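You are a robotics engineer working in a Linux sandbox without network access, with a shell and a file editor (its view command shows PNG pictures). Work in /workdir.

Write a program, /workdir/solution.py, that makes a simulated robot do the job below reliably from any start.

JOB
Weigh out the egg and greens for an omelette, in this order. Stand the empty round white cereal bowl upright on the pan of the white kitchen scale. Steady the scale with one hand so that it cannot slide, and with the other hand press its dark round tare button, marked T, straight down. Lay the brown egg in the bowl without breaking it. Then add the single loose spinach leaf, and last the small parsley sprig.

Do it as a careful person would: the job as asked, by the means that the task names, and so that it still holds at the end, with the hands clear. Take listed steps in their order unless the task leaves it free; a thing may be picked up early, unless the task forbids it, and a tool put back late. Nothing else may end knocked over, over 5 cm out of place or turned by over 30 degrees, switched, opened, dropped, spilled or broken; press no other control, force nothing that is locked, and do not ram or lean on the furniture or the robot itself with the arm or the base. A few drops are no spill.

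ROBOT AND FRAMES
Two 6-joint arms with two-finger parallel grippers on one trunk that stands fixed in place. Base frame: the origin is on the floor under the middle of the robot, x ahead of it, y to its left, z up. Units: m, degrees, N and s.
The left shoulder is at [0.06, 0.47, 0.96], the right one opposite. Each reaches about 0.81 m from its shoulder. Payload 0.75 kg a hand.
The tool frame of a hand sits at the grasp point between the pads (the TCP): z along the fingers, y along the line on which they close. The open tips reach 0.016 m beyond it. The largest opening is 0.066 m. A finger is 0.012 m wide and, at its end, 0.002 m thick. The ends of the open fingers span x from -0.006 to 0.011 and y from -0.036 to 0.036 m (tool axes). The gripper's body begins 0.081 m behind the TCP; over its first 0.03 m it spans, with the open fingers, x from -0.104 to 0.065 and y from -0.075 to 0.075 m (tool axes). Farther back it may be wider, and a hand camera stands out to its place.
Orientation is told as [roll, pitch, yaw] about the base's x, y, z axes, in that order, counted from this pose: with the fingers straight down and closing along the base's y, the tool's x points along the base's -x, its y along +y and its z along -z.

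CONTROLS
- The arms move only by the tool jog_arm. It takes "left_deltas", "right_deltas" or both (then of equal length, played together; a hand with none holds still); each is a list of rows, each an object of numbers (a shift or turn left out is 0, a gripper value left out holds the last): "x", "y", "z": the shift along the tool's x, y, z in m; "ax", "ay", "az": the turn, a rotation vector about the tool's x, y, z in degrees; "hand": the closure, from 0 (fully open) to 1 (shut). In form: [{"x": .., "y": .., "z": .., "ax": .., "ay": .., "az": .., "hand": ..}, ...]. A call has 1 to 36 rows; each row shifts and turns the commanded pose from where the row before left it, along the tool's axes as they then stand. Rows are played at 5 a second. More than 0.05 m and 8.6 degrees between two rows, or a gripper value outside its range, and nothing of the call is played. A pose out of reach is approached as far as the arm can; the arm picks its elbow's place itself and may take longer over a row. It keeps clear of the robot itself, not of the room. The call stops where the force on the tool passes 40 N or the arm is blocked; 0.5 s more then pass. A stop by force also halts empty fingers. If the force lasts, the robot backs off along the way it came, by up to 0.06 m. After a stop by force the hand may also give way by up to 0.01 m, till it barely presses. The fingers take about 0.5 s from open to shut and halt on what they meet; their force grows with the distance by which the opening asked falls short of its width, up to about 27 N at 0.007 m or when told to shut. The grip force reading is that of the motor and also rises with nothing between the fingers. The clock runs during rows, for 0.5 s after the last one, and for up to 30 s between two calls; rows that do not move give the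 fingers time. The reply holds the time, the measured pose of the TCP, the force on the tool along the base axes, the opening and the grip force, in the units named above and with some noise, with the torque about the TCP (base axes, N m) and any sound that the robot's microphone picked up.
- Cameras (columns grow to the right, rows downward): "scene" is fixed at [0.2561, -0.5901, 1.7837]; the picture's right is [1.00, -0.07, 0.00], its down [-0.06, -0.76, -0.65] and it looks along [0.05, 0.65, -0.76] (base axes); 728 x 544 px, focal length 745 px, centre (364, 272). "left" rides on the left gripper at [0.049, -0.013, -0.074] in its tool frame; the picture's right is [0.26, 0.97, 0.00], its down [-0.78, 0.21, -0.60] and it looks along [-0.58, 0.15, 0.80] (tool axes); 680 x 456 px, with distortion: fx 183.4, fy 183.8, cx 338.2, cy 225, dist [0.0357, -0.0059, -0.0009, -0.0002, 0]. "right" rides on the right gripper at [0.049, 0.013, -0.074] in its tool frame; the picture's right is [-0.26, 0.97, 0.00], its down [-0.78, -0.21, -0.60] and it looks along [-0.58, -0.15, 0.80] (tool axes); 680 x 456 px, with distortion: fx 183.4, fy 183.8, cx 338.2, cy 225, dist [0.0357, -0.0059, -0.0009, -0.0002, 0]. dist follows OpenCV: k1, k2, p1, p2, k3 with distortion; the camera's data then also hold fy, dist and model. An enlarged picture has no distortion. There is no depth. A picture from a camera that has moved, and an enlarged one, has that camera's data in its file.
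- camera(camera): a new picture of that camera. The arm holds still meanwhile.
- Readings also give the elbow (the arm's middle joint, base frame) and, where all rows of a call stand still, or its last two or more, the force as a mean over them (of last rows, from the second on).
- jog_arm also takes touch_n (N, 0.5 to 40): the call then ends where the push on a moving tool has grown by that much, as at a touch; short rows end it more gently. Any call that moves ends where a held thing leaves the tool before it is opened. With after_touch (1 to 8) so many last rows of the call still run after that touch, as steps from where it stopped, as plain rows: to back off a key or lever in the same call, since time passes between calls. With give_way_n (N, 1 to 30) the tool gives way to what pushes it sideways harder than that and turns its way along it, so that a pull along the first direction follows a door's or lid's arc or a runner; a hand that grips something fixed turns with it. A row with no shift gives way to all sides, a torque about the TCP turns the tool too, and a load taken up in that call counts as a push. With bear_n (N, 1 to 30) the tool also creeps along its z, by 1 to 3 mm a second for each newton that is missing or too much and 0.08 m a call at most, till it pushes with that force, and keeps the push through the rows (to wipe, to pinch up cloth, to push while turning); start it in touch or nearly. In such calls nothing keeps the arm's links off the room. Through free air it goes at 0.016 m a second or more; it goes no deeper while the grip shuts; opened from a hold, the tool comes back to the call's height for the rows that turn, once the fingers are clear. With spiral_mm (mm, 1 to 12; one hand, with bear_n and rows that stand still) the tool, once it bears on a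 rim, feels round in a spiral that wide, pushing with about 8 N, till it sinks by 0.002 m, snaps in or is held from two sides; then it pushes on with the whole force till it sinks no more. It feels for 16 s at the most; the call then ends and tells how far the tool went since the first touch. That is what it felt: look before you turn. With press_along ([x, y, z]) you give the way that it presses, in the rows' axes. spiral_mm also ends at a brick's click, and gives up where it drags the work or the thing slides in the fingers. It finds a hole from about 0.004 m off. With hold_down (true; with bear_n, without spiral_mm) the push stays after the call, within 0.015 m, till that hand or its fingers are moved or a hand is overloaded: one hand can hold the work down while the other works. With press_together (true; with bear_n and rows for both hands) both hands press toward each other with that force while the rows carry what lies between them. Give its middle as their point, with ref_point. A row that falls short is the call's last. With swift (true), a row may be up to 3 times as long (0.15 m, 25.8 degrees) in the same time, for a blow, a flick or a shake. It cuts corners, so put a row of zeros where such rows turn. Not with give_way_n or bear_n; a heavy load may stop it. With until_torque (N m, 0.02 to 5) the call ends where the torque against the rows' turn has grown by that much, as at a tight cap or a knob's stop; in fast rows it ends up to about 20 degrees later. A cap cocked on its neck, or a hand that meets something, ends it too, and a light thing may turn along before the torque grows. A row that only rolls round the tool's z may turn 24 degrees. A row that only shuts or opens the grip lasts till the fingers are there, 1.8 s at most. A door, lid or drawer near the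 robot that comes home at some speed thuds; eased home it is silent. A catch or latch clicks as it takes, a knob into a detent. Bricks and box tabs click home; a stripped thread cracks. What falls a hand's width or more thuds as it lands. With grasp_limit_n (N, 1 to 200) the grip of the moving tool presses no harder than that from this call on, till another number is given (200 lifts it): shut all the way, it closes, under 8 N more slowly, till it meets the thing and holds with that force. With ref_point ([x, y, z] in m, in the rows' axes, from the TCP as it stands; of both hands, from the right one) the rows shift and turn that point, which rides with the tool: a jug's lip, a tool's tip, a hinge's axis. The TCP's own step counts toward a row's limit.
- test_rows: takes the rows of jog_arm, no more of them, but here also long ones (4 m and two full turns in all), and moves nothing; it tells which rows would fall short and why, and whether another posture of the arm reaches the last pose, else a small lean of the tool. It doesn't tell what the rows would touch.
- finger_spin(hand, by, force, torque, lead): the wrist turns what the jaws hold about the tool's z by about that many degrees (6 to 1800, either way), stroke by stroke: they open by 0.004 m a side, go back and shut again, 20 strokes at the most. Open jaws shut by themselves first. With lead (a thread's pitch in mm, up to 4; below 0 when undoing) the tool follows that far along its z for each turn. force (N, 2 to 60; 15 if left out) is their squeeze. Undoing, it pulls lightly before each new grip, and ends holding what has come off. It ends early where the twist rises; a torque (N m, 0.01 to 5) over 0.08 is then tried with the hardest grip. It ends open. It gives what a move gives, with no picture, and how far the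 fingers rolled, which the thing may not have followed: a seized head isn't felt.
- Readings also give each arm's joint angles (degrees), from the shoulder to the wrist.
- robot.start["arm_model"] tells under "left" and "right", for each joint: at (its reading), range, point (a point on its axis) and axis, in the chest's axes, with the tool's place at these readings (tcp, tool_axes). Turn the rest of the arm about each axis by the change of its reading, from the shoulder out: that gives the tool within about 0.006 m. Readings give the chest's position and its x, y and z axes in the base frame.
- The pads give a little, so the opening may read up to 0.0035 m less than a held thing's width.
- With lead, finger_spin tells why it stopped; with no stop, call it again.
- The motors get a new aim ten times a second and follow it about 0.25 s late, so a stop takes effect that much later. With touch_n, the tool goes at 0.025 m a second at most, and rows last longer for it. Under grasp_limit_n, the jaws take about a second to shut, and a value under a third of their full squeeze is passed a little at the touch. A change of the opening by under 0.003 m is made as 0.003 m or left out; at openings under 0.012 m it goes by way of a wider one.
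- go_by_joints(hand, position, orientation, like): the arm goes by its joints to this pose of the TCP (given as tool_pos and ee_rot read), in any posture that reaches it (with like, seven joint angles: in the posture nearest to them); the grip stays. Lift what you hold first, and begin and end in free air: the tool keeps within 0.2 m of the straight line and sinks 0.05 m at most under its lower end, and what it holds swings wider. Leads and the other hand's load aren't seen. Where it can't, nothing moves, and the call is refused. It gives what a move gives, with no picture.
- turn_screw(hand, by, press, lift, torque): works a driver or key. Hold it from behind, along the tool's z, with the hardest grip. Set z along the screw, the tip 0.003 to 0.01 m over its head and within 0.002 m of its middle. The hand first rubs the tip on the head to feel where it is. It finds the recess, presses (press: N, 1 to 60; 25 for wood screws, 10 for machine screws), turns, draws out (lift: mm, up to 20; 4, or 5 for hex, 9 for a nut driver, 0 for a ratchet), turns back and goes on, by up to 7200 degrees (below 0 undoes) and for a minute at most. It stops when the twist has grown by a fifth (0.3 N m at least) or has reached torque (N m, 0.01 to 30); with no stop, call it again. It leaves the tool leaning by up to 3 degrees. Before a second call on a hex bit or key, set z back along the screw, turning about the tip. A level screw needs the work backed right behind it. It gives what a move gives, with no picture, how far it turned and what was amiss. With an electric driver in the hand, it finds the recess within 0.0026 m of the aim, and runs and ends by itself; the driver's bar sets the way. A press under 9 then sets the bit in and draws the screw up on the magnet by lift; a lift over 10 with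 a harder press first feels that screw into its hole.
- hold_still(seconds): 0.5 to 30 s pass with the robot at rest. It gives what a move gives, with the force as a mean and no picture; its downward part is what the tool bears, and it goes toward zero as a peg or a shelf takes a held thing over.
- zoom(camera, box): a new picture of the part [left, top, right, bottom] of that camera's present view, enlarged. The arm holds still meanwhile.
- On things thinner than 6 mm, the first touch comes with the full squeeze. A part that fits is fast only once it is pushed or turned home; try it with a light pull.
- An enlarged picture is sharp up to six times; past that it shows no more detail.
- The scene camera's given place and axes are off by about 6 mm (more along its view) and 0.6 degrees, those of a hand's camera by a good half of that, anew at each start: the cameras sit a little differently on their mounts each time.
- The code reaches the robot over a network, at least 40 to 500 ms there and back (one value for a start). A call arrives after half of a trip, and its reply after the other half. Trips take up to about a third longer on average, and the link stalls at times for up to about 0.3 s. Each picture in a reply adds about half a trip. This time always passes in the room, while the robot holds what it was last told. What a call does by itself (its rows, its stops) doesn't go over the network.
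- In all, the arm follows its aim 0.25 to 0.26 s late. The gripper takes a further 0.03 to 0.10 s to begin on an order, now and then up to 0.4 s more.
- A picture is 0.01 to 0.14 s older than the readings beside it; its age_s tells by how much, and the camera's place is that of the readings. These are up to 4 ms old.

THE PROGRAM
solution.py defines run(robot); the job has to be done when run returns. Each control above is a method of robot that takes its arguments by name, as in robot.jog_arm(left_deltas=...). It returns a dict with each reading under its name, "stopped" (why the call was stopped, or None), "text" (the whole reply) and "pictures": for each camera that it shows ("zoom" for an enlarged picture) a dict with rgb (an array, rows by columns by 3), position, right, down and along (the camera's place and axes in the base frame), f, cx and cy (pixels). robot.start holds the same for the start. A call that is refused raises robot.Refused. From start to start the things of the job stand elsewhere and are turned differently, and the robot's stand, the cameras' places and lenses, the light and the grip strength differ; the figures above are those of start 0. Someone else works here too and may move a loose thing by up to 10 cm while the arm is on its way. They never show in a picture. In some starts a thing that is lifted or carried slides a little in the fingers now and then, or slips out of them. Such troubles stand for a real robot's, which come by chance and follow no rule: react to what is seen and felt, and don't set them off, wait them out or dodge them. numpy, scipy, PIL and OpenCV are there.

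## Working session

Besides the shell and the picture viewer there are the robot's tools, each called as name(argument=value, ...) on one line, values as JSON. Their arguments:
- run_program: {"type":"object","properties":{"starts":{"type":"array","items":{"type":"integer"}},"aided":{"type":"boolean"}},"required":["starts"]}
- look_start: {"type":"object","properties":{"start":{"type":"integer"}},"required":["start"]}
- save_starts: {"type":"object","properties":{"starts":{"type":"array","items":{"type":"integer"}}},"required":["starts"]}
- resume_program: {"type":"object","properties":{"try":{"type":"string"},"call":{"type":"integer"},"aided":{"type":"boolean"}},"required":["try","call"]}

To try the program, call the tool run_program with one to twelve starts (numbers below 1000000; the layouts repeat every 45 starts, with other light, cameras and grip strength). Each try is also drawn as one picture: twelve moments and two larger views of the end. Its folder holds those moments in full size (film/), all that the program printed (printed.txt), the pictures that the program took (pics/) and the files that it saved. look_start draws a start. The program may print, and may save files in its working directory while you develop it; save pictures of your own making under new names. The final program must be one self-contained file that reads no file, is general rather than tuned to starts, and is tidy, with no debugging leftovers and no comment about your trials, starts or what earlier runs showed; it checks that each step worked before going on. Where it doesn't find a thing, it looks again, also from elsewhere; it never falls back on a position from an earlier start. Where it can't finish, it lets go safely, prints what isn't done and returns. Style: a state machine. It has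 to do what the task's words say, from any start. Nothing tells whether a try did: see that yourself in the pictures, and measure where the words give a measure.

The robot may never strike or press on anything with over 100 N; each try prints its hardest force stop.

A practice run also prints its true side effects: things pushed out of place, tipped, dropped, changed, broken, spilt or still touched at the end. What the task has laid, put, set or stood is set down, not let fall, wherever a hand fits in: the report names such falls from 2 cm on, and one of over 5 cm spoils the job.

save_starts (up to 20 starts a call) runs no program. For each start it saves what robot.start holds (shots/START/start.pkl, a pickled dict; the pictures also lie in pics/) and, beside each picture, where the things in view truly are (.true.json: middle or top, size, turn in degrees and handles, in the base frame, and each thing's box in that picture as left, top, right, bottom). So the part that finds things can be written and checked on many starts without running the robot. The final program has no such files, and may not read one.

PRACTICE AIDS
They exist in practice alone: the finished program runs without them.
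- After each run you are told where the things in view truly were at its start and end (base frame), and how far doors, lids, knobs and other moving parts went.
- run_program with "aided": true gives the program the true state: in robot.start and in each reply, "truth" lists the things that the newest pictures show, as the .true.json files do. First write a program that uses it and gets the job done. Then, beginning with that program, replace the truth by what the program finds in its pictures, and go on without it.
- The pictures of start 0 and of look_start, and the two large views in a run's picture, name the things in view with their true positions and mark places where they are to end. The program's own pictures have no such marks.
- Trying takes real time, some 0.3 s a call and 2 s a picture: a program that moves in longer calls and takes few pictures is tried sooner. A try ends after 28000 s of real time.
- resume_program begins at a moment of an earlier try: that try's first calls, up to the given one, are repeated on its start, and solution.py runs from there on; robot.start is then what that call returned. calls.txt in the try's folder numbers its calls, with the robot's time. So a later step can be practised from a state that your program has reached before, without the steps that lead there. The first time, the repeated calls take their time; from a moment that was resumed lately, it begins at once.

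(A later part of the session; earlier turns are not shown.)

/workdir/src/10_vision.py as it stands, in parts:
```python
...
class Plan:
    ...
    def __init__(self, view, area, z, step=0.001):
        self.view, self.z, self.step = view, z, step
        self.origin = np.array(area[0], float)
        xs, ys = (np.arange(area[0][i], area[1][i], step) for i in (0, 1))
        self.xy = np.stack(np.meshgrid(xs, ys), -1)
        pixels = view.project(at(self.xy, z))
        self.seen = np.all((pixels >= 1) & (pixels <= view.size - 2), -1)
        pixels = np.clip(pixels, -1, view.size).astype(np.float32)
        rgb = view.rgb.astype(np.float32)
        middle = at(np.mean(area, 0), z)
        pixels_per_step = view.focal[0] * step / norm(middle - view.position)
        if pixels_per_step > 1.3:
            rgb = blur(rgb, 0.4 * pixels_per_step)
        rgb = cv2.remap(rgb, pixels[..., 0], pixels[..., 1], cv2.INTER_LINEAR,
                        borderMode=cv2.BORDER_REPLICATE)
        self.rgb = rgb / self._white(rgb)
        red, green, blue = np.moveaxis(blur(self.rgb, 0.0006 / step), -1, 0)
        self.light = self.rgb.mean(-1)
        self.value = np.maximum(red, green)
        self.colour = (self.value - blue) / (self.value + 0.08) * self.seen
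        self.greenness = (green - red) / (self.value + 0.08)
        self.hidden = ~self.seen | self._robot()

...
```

run_program(starts=[31,76,121,166], aided=true)

```text
start 31: the program ran to its end; ended at 392 s after 259 calls; force stops 0; side effects: none; picture: runs/038_start31/film.png
truly, at the start (base frame, m): cereal bowl middle [0.512, 0.19, 0.934], turned -84.0 degrees; kitchen scale pan top [0.576, -0.121, 0.918], turned 93.0 degrees; kitchen scale middle [0.594, -0.12, 0.909], turned 93.0 degrees; kitchen scale tare button middle [0.677, -0.06, 0.919], slid to -0.0 (shut 0.0, open 0.002); egg middle [0.382, -0.253, 0.919], turned -66.0 degrees; spinach leaf middle [0.512, -0.369, 0.904], turned 134.0 degrees; parsley sprig middle [0.375, -0.017, 0.921], turned 148.0 degrees
truly, at the end (base frame, m): cereal bowl middle [0.56, -0.093, 0.952], turned -115.0 degrees; kitchen scale pan top [0.564, -0.088, 0.918], turned 116.0 degrees; kitchen scale middle [0.58, -0.08, 0.909], turned 116.0 degrees; kitchen scale tare button middle [0.634, 0.007, 0.919], slid to -0.0 (shut 0.0, open 0.002); egg middle [0.571, -0.084, 0.945], turned -60.0 degrees; spinach leaf middle [0.543, -0.078, 0.945], turned -119.0 degrees; parsley sprig middle [0.546, -0.118, 0.972], turned -126.0 degrees
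truly, parts that move: kitchen scale tare button slides from 0 (shut) to 2 (open) mm: -0 at the start, -0 to 2 on the way, -0 at the end; top right island drawer slides from 0 (shut) to 475 (open) mm: 0 at the start, 0 to 0 on the way, 0 at the end; dial turns from 0 (shut) to 355 (open) degrees: 0 at the start, 0 to 0 on the way, 0 at the end; second right island drawer slides from 0 (shut) to 475 (open) mm: 0 at the start, 0 to 0 on the way, 0 at the end; third right island drawer slides from 0 (shut) to 475 (open) mm: 0 at the start, 0 to 0 on the way, 0 at the end
While taring the scale: the scale does not show zero.
All done.

start 76: the program ran to its end; ended at 161 s after 82 calls; force stops 0; side effects: none; picture: runs/038_start76/film.png
truly, at the start (base frame, m): cereal bowl middle [0.512, 0.19, 0.934], turned -84.0 degrees; kitchen scale pan top [0.576, -0.121, 0.918], turned 93.0 degrees; kitchen scale middle [0.594, -0.12, 0.909], turned 93.0 degrees; kitchen scale tare button middle [0.677, -0.06, 0.919], slid to -0.0 (shut 0.0, open 0.002); egg middle [0.382, -0.253, 0.919], turned -66.0 degrees; spinach leaf middle [0.512, -0.369, 0.904], turned 134.0 degrees; parsley sprig middle [0.375, -0.017, 0.921], turned 148.0 degrees
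truly, at the end (base frame, m): cereal bowl middle [0.588, -0.082, 0.952], turned -119.0 degrees; kitchen scale pan top [0.606, -0.075, 0.918], turned 92.0 degrees; kitchen scale middle [0.624, -0.074, 0.909], turned 92.0 degrees; kitchen scale tare button middle [0.709, -0.017, 0.919], slid to -0.0 (shut 0.0, open 0.002); egg middle [0.382, -0.253, 0.919], turned -66.0 degrees; spinach leaf middle [0.512, -0.369, 0.904], turned 134.0 degrees; parsley sprig middle [0.375, -0.017, 0.921], turned 148.0 degrees; china garlic spoon middle [0.685, 0.545, 0.916], turned -59.0 degrees
truly, parts that move: kitchen scale tare button slides from 0 (shut) to 2 (open) mm: -0 at the start, -0 to -0 on the way, -0 at the end; top right island drawer slides from 0 (shut) to 475 (open) mm: 0 at the start, 0 to 0 on the way, 0 at the end; dial turns from 0 (shut) to 355 (open) degrees: 0 at the start, 0 to 0 on the way, 0 at the end; second right island drawer slides from 0 (shut) to 475 (open) mm: 0 at the start, 0 to 0 on the way, 0 at the end
While taring the scale: the hands do not reach the button and the casing together.
While taring the scale: the hands do not reach the button and the casing together.
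While taring the scale: the hands do not reach the button and the casing together.
Not done: taring the scale; laying the egg in the bowl; adding the spinach leaf; adding the parsley sprig.

start 121: the program ran to its end; ended at 488 s after 288 calls; force stops 0; side effects: none; picture: runs/038_start121/film.png
truly, at the start (base frame, m): cereal bowl middle [0.512, 0.19, 0.934], turned -84.0 degrees; kitchen scale pan top [0.576, -0.121, 0.918], turned 93.0 degrees; kitchen scale middle [0.594, -0.12, 0.909], turned 93.0 degrees; kitchen scale tare button middle [0.677, -0.061, 0.919], slid to -0.0 (shut 0.0, open 0.002); egg middle [0.382, -0.253, 0.919], turned -66.0 degrees; spinach leaf middle [0.512, -0.369, 0.904], turned 134.0 degrees; parsley sprig middle [0.375, -0.017, 0.921], turned 148.0 degrees
truly, at the end (base frame, m): cereal bowl middle [0.56, -0.092, 0.952], turned -117.0 degrees; kitchen scale pan top [0.563, -0.088, 0.918], turned 114.0 degrees; kitchen scale middle [0.579, -0.08, 0.909], turned 114.0 degrees; kitchen scale tare button middle [0.634, 0.006, 0.919], slid to -0.0 (shut 0.0, open 0.002); egg middle [0.573, -0.081, 0.945], turned -60.0 degrees; spinach leaf middle [0.552, -0.102, 0.948], turned -143.0 degrees; parsley sprig middle [0.549, -0.112, 0.971], turned -72.0 degrees
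truly, parts that move: kitchen scale tare button slides from 0 (shut) to 2 (open) mm: -0 at the start, -0 to 2 on the way, -0 at the end; top right island drawer slides from 0 (shut) to 475 (open) mm: 0 at the start, 0 to 0 on the way, 0 at the end; dial turns from 0 (shut) to 355 (open) degrees: 0 at the start, 0 to 0 on the way, 0 at the end; second right island drawer slides from 0 (shut) to 475 (open) mm: 0 at the start, 0 to 0 on the way, 0 at the end; third right island drawer slides from 0 (shut) to 475 (open) mm: 0 at the start, 0 to 0 on the way, 0 at the end
While taring the scale: the scale does not show zero.
While taring the scale: the scale does not show zero.
All done.

start 166: the program ran to its end; ended at 229 s after 78 calls; force stops 0; side effects: none; picture: runs/038_start166/film.png
truly, at the start (base frame, m): cereal bowl middle [0.512, 0.19, 0.934], turned -84.0 degrees; kitchen scale pan top [0.576, -0.121, 0.918], turned 93.0 degrees; kitchen scale middle [0.594, -0.12, 0.909], turned 93.0 degrees; kitchen scale tare button middle [0.677, -0.06, 0.919], slid to -0.0 (shut 0.0, open 0.002); egg middle [0.382, -0.253, 0.919], turned -66.0 degrees; spinach leaf middle [0.512, -0.369, 0.904], turned 134.0 degrees; parsley sprig middle [0.375, -0.017, 0.921], turned 148.0 degrees
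truly, at the end (base frame, m): cereal bowl middle [0.549, -0.214, 0.952], turned -112.0 degrees; kitchen scale pan top [0.545, -0.216, 0.918], turned 93.0 degrees; kitchen scale middle [0.563, -0.215, 0.909], turned 93.0 degrees; kitchen scale tare button middle [0.645, -0.155, 0.919], slid to -0.0 (shut 0.0, open 0.002); egg middle [0.382, -0.253, 0.919], turned -66.0 degrees; spinach leaf middle [0.512, -0.369, 0.904], turned 134.0 degrees; parsley sprig middle [0.375, -0.017, 0.921], turned 148.0 degrees
truly, parts that move: kitchen scale tare button slides from 0 (shut) to 2 (open) mm: -0 at the start, -0 to -0 on the way, -0 at the end; top right island drawer slides from 0 (shut) to 475 (open) mm: 0 at the start, 0 to 0 on the way, 0 at the end; dial turns from 0 (shut) to 355 (open) degrees: 0 at the start, 0 to 0 on the way, 0 at the end; second right island drawer slides from 0 (shut) to 475 (open) mm: 0 at the start, 0 to 0 on the way, 0 at the end
While getting the scale within reach: the scale has been moved.
While taring the scale: the hands do not reach the button and the casing together.
While taring the scale: the hands do not reach the button and the casing together.
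While taring the scale: the hands do not reach the button and the casing together.
Not done: taring the scale; laying the egg in the bowl; adding the spinach leaf; adding the parsley sprig.
```

```bash
cd /workdir; f() { grep -v -e "miss" -e "  look" | sed -e 's/np.float64//g; s/np.float32//g; s/array//g; s/Scale(xy=//g' | cut -c1-190; }; for s in 76 166; do echo "### $s"; sed -n '/===== SHOVE/,/===== LOOK/p' runs/038_start$s/log.txt | grep -v "^shove.* 4[0-9]\.[0-9]*$" | f | head -30; done; for s in 31 121; do echo "### $s"; grep -e "^tare" -e "^steady" -e "^button" -e "^pressed" -e "^text" -e "^taring" -e SETBACK -e "^goal" runs/038_start$s/log.txt | f; done
```

```text
### 76
===== SHOVE cereal bowl
shove [ 0.082 -0.085] ([ 0.5728, -0.0744]), angle=(0.45646665298010497)) right cost 8.5 lean 48 L 0.544 roll -4 at [ 0.6706 -0.2239  0.9201] open 0.000 0 18.2554
taring cost 40.0000 0.0000 kitchen scale
  jog right 60.2000 19 [ 0.6712 -0.2198  0.9798] L 0.556 F 25 -1.5000 o 0.0000   | [0.599, -0.112, 0.909] tilt 0 yaw 93.0 MOVED kitchen scale [0.594, -0.12, 0.909]->[0.599, -0.112, 0.909]
scale (([ 0.5843, -0.1159]), angle=(0.04965177974018464)), (0.9943043))
  jog right 62.2000 5 [ 0.6722 -0.2225  0.9532] L 0.554 F 8 5.4000 o 0.0000   | [0.624, -0.074, 0.909] tilt 0 yaw 92.0 MOVED kitchen scale [0.599, -0.112, 0.909]->[0.624, -0.074, 0.909]
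  jog right 63.5000 4 [ 0.6686 -0.2236  0.9288] L 0.554 F 9 1.6000 o 0.0000   | [0.624, -0.074, 0.909] tilt 0 yaw 92.0
  jog right 64.7000 3 [ 0.6703 -0.2239  0.9203] L 0.554 F 13 3.3000 o 0.0000   | [0.624, -0.074, 0.909] tilt 0 yaw 92.0
  jog right 66.1000 4 [ 0.6738 -0.2092  0.9203] L 0.560 F 28 -0.2000 o 0.0000   | [0.624, -0.074, 0.909] tilt 0 yaw 92.0
scale (([ 0.6147, -0.0709]), angle=(0.023609777464854244)), (0.9970942))
leeway 1.2874
  jog right 67.8000 4 [ 0.6716 -0.2171  0.9173] L 0.556 F 29 1.3000 o 0.0000   | [0.624, -0.074, 0.909] tilt 0 yaw 92.0
  jog right 70.4000 9 [ 0.6725 -0.2236  0.9947] L 0.555 F 26 0.4000 o 0.0000   | [0.624, -0.074, 0.909] tilt 0 yaw 92.0
  jog right 74.6000 18 [ 0.3024 -0.4669  1.1557] L 0.468 F 14 8.2000 o 0.0000   | [0.624, -0.074, 0.909] tilt 0 yaw 92.0
scale (([ 0.6143, -0.0712]), angle=(0.02310091502594155)), (0.97384727))
===== SHOVE cereal bowl
taring cost 40.0000 1.2787 kitchen scale
===== NEXT cereal bowl
===== LOOK cereal bowl
### 166
===== SHOVE cereal bowl
shove [ 0.082 -0.085] ([ 0.5835, -0.0925]), angle=(0.4585671640737413)) right cost 7.9 lean 48 L 0.548 roll -2 at [ 0.6812 -0.2417  0.9201] open 0.000 0 18.0392
taring cost 40.0000 0.0000 kitchen scale
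  jog right 62.5000 19 [ 0.6828 -0.2456  0.9698] L 0.552 F 17 1.5000 o 0.0000   | [0.575, -0.179, 0.909] tilt 0 yaw 92.0 MOVED kitchen scale [0.594, -0.12, 0.909]->[0.575, -0.179, 0.909]
scale (([ 0.576 , -0.1958]), angle=(0.048787988313654204)), (0.7742566))
SETBACK the scale has been moved
===== RECOVER cereal bowl
  jog right 64.8000 5 [ 0.6822 -0.2441  0.9998] L 0.551 F 14 -2.9000 o 0.0000   | [0.512, 0.19, 0.934] tilt 0 MOVED kitchen scale [0.575, -0.179, 0.909]->[0.563, -0.215, 0.909]
  jog right 66.0000 2 [ 0.6825 -0.2449  1.0088] L 0.552 F 17 -2.3000 o 0.0000   | [0.512, 0.19, 0.934] tilt 0
===== NEXT cereal bowl
===== SHOVE cereal bowl
taring cost 40.0000 1.4815 kitchen scale
===== NEXT cereal bowl
===== LOOK cereal bowl
### 31
taring cost 40.0000 0.0000 kitchen scale
taring cost 15.7264 0.9710 kitchen scale
goal left cost 22.2 lean 22 L 0.572 roll 88 at [ 0.359  -0.0707  0.953 ] open 0.042 [ 0.395 -0.13   0.9  ]
goal right cost 11.8 lean 22 L 0.512 roll -89 at [ 0.5015 -0.1467  0.971 ] open 0.042 [ 0.5591 -0.1081  0.918 ]
tare left cost 16.3 lean 52 L 0.588 roll 28 at [ 0.6272 -0.001   0.9373] open 0.000  right cost 4.2 lean 32 L 0.476 roll -33 at [ 0.46   -0.0844  0.9346] open 0.000 2
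steady [2.9215 1.6477 1.4654]
button [-3.0325  2.361 ]
pressed True 0.0095 [ 0.9957 -2.4905 -2.7798]
text 0.9811 0.0500
SETBACK the scale does not show zero
tare left cost 16.5 lean 52 L 0.588 roll 28 at [ 0.6272 -0.001   0.9373] open 0.000  right cost 4.5 lean 32 L 0.450 roll 65 at [ 0.5115 -0.1892  0.9346] open 0.000 3
steady [-2.0674 -1.1239  1.1968]
button [-3.0292  2.5   ]
pressed True 0.0102 [ 1.563  -3.3286 -3.0616]
text 0.9703 0.0290
goal right cost 4.6 lean 24 L 0.571 roll 0 at [ 0.5639 -0.0995  0.951 ] open 0.049 113
goal right cost 8.6 lean 24 L 0.560 roll 0 at [ 0.5486 -0.1105  0.9721] open 0.050 431
goal right cost 7.6 lean 24 L 0.555 roll 0 at [ 0.5462 -0.1165  0.9719] open 0.041 1062
### 121
taring cost 40.0000 0.0000 kitchen scale
taring cost 15.8398 0.9943 kitchen scale
goal left cost 21.2 lean 22 L 0.565 roll 88 at [ 0.3452 -0.07    0.953 ] open 0.042 [ 0.38 -0.13  0.9 ]
goal right cost 11.7 lean 22 L 0.508 roll -90 at [ 0.4909 -0.1387  0.971 ] open 0.042 [ 0.5476 -0.0988  0.918 ]
tare left cost 16.1 lean 52 L 0.574 roll -60 at [0.6219 0.0153 0.9355] open 0.000  right cost 4.0 lean 32 L 0.476 roll -34 at [ 0.4486 -0.0738  0.9346] open 0.000 2
steady [ 4.1471 -0.1246  1.5475]
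button [-1.0982  1.7345]
pressed True 0.0091 [ 2.7807 -2.7281 -3.7001]
text 0.9773 0.0500
SETBACK the scale does not show zero
tare left cost 16.1 lean 52 L 0.574 roll -60 at [0.6219 0.0153 0.9355] open 0.000  right cost 4.1 lean 32 L 0.445 roll 65 at [ 0.4989 -0.1791  0.9346] open 0.000 3
steady [ 3.1121 -0.0943  1.6019]
button [-1.0982  1.7345]
pressed True 0.0117 [-0.1259 -2.173  -3.8285]
text 0.9703 0.0500
SETBACK the scale does not show zero
tare left cost 18.1 lean 52 L 0.574 roll -60 at [0.6219 0.0153 0.9355] open 0.000  right cost 6.0 lean 32 L 0.476 roll -34 at [ 0.4486 -0.0738  0.9346] open 0.000 2
steady [ 0.6412 -0.4387  1.2444]
button [-1.1491  1.7782]
pressed True 0.0128 [ 1.0912 -0.8811 -3.8058]
text 0.9773 0.0290
goal right cost 4.8 lean 24 L 0.571 roll -0 at [ 0.5556 -0.089   0.9506] open 0.048 113
goal right cost 9.2 lean 24 L 0.560 roll -0 at [ 0.5405 -0.1013  0.9729] open 0.050 430
goal right cost 10.0 lean 24 L 0.559 roll -149 at [ 0.5341 -0.0945  0.9735] open 0.036 465
```

```bash
cd /workdir; grep -B1 "^text" runs/038_start31/log.txt runs/038_start121/log.txt runs/031_start83/log.txt runs/037_start76/log.txt | grep -v "^--"; grep -e "^tare" -e "^steady" runs/031_start83/log.txt runs/037_start76/log.txt | cut -c1-220; python3 -c "
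import json
for t in json.load(open('shots/31/pics/000_scene.true.json'))['things']:
    if 'scale' in t['name']: print(t)"; sed -n '/^tare/,/^text/p' runs/038_start121/log.txt | grep -v miss | cut -c1-170 | head -48
```

```text
runs/038_start31/log.txt-  look scene v038
runs/038_start31/log.txt:text 0.9811 0.0500
runs/038_start31/log.txt-  look scene v041
runs/038_start31/log.txt:text 0.9703 0.0290
runs/038_start121/log.txt-  look scene v037
runs/038_start121/log.txt:text 0.9773 0.0500
runs/038_start121/log.txt-  look scene v040
runs/038_start121/log.txt:text 0.9703 0.0500
runs/038_start121/log.txt-  look scene v043
runs/038_start121/log.txt:text 0.9773 0.0290
runs/031_start83/log.txt-  look scene v014
runs/031_start83/log.txt:text 1.0063 0.0510
runs/031_start83/log.txt-  look scene v017
runs/031_start83/log.txt:text 1.0040 0.0300
runs/037_start76/log.txt-  look scene v054
runs/037_start76/log.txt:text 0.9675 0.0290
runs/031_start83/log.txt:tare left cost 4.0 lean 4 L 0.564 roll -0 at [ 0.3216 -0.0131  0.9374] open 0.000  right cost 4.0 lean 24 L 0.350 roll -118 at [ 0.3191 -0.198   0.9348] open 0.000 2
runs/031_start83/log.txt:steady [2.1624 2.8026 1.968 ]
runs/031_start83/log.txt:tare left cost 4.2 lean 4 L 0.564 roll -0 at [ 0.3216 -0.0131  0.9374] open 0.000  right cost 4.2 lean 32 L 0.420 roll -16 at [ 0.4352 -0.2004  0.9346] open 0.000 3
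runs/031_start83/log.txt:steady [1.5556 0.8397 2.3741]
runs/037_start76/log.txt:tare left cost 14.4 lean 48 L 0.568 roll -92 at [0.5948 0.0079 0.9332] open 0.000  right cost 4.2 lean 32 L 0.432 roll 59 at [ 0.4937 -0.1964  0.9346] open 0.000 3
runs/037_start76/log.txt:steady [0.3253 0.1067 2.0344]
{'name': 'kitchen scale pan', 'top': [0.576, -0.121, 0.918], 'size': [0.146, 0.14], 'yaw': 93.0}
{'name': 'kitchen scale', 'centre': [0.594, -0.12, 0.909], 'size': [0.17, 0.22, 0.018], 'yaw': 93.0, 'tilt': 0, 'foot_top_z': [0.9, 0.918], 'box': [208, 334, 319, 441]}
{'name': 'kitchen scale tare button', 'centre': [0.677, -0.06, 0.919], 'handles': [[0.677, -0.06, 0.921]], 'moves': 'slides', 'axis': [0.0, 0.0, -1.0], 'now': -0.0, 'shut_open': [0.0, 0.002], 'box': [289, 421, 300, 431]}
tare left cost 16.1 lean 52 L 0.574 roll -60 at [0.6219 0.0153 0.9355] open 0.000  right cost 4.0 lean 32 L 0.476 roll -34 at [ 0.4486 -0.0738  0.9346] open 0.000 2
  jog right 205.9000 10 [ 0.4512 -0.0736  0.987 ] L 0.487 F 9 7.6000 o 0.0000   | [0.56, -0.092, 0.952] tilt 0
  look scene v035
scale (Scale(xy=array([ 0.5697, -0.0815]), angle=np.float64(0.432260492111332)), np.float32(0.7910883))
  jog right 208.3000 5 [ 0.4465 -0.0723  0.9595] L 0.486 F 4 3.4000 o 0.0000   | [0.56, -0.092, 0.952] tilt 0
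  jog right 209.6000 3 [ 0.45   -0.0747  0.9433] L 0.486 F 12 1.4000 o 0.0000   | [0.56, -0.092, 0.952] tilt 0
  jog right 210.4000 1 [ 0.4505 -0.0753  0.9382] L 0.486 F 15 -0.2000 o 0.0000   | [0.56, -0.092, 0.952] tilt 0
  jog right 211.3000 1 [ 0.451  -0.0754  0.937 ] L 0.486 F 5 4.3000 o 0.0000   | [0.56, -0.092, 0.952] tilt 0
  jog right 212.2000 1 [ 0.4512 -0.0752  0.9363] L 0.486 F 12 5.1000 o 0.0000   | [0.56, -0.092, 0.952] tilt 0
  jog right 213.1000 1 [ 0.4515 -0.075   0.9363] L 0.487 F 13 7.2000 o 0.0000   | [0.56, -0.092, 0.952] tilt 0
  jog right 214.0000 1 [ 0.452  -0.0744  0.9359] L 0.487 F 23 8.6000 o 0.0000   | [0.56, -0.092, 0.952] tilt 0
  jog right 214.9000 1 [ 0.4522 -0.0742  0.9359] L 0.487 F 15 13.7000 o 0.0000   | [0.56, -0.092, 0.952] tilt 0
  jog right 215.7000 1 [ 0.4527 -0.0739  0.9361] L 0.487 F 17 15.4000 o 0.0000   | [0.56, -0.092, 0.952] tilt 0
steady [ 4.1471 -0.1246  1.5475]
  jog left 222.1000 28 [0.6215 0.0146 0.9835] L 0.581 F 25 -0.5000 o 0.0328   | [0.56, -0.092, 0.952] tilt 0 other z 0.9348 Fz 13.0
  look left v036
button [-1.0982  1.7345]
  jog left 223.5000 2 [0.6223 0.0176 0.9709] L 0.579 F 24 2.7000 o 0.0000   | [0.56, -0.092, 0.952] tilt 0 other z 0.9348 Fz 13.0
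  jog left 224.8000 3 [0.6204 0.0188 0.9592] L 0.577 F 11 1.1000 o 0.0000   | [0.56, -0.092, 0.952] tilt 0 other z 0.9348 Fz 13.3
  jog left 226.0000 3 [0.6216 0.016  0.9461] L 0.580 F 28 -1.5000 o 0.0000   | [0.56, -0.092, 0.952] tilt 0 other z 0.9348 Fz 13.9
  jog left 226.9000 1 [0.6221 0.0158 0.9446] L 0.581 F 19 -0.2000 o 0.0000   | [0.56, -0.092, 0.952] tilt 0 other z 0.9348 Fz 13.3
  jog left 227.9000 1 [0.6217 0.0158 0.9413] L 0.580 F 9 5.6000 o 0.0000   | [0.56, -0.092, 0.952] tilt 0 other z 0.9348 Fz 14.3
  jog left 228.8000 1 [0.6223 0.0155 0.9371] L 0.581 F 30 -2.0000 o 0.0000   | [0.56, -0.092, 0.952] tilt 0 other z 0.9348 Fz 13.4
  jog left 229.7000 1 [0.6224 0.0153 0.9355] L 0.581 F 17 1.1000 o 0.0000   | [0.56, -0.092, 0.952] tilt 0 other z 0.9348 Fz 13.1
  jog left 230.6000 1 [0.6223 0.0154 0.9342] L 0.580 F 11 5.7000 o 0.0000   | [0.56, -0.092, 0.952] tilt 0 other z 0.9348 Fz 14.2
  jog left 231.6000 1 [0.6224 0.0153 0.9339] L 0.580 F 19 1.1000 o 0.0000   | [0.56, -0.092, 0.952] tilt 0 other z 0.9348 Fz 13.4
  jog left 232.5000 1 [0.6223 0.0153 0.9338] L 0.580 F 8 7.7000 o 0.0000   | [0.56, -0.092, 0.952] tilt 0 other z 0.9348 Fz 14.1
  jog left 233.4000 1 [0.6227 0.0151 0.9323] L 0.581 F 28 2.7000 o 0.0000 click  | [0.56, -0.092, 0.952] tilt 0 other z 0.9347 Fz 13.6
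  jog left 234.3000 1 [0.6231 0.0145 0.932 ] L 0.581 F 10 8.1000 o 0.0000   | [0.56, -0.092, 0.952] tilt 0 other z 0.9348 Fz 14.4
  jog left 235.4000 1 [0.6236 0.0143 0.9318] L 0.582 F 26 5.8000 o 0.0000   | [0.56, -0.092, 0.952] tilt 0 other z 0.9348 Fz 13.3
pressed True 0.0091 [ 2.7807 -2.7281 -3.7001]
  jog left 237.7000 8 [0.6228 0.0157 0.9988] L 0.582 F 8 -8.3000 o 0.0000   | [0.56, -0.092, 0.952] tilt 0 other z 0.9349 Fz 14.2
  jog right 240.2000 9 [ 0.4489 -0.0755  1.0232] L 0.488 F 13 -3.1000 o 0.0000   | [0.56, -0.092, 0.952] tilt 0
  jog left 246.3000 27 [0.3052 0.482  1.146 ] L 0.461 F 14 7.3000 o 0.0000   | [0.56, -0.092, 0.952] tilt 0
  jog right 250.8000 19 [ 0.3102 -0.4749  1.1503] L 0.467 F 14 7.4000 o 0.0000   | [0.56, -0.092, 0.952] tilt 0
  look scene v037
text 0.9773 0.0500
tare left cost 16.1 lean 52 L 0.574 roll -60 at [0.6219 0.0153 0.9355] open 0.000  right cost 4.1 lean 32 L 0.445 roll 65 at [ 0.4989 -0.1791  0.9346] open 0.000 3
  jog right 258.3000 17 [ 0.496  -0.1773  0.9784] L 0.454 F 4 3.7000 o 0.0000   | [0.56, -0.092, 0.952] tilt 0
  look scene v038
scale (Scale(xy=array([ 0.5699, -0.0815]), angle=np.float64(0.43213899739070444)), np.float32(0.76122385))
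  jog right 260.3000 4 [ 0.5024 -0.1809  0.96  ] L 0.457 F 13 0.0000 o 0.0000   | [0.56, -0.092, 0.952] tilt 0
  jog right 261.6000 3 [ 0.5019 -0.1793  0.9457] L 0.457 F 7 6.4000 o 0.0000   | [0.56, -0.092, 0.952] tilt 0
  jog right 262.5000 1 [ 0.502  -0.1792  0.9421] L 0.457 F 6 5.3000 o 0.0000   | [0.56, -0.092, 0.952] tilt 0
  jog right 263.4000 1 [ 0.5015 -0.1795  0.9365] L 0.456 F 6 5.7000 o 0.0000   | [0.56, -0.092, 0.952] tilt 0
  jog right 264.3000 1 [ 0.5016 -0.1794  0.9364] L 0.456 F 8 7.6000 o 0.0000   | [0.56, -0.092, 0.952] tilt 0
  jog right 265.2000 1 [ 0.5018 -0.1793  0.9363] L 0.456 F 10 9.4000 o 0.0000   | [0.56, -0.092, 0.952] tilt 0
  jog right 266.1000 1 [ 0.5018 -0.1792  0.9363] L 0.456 F 17 11.0000 o 0.0000   | [0.56, -0.092, 0.952] tilt 0
```

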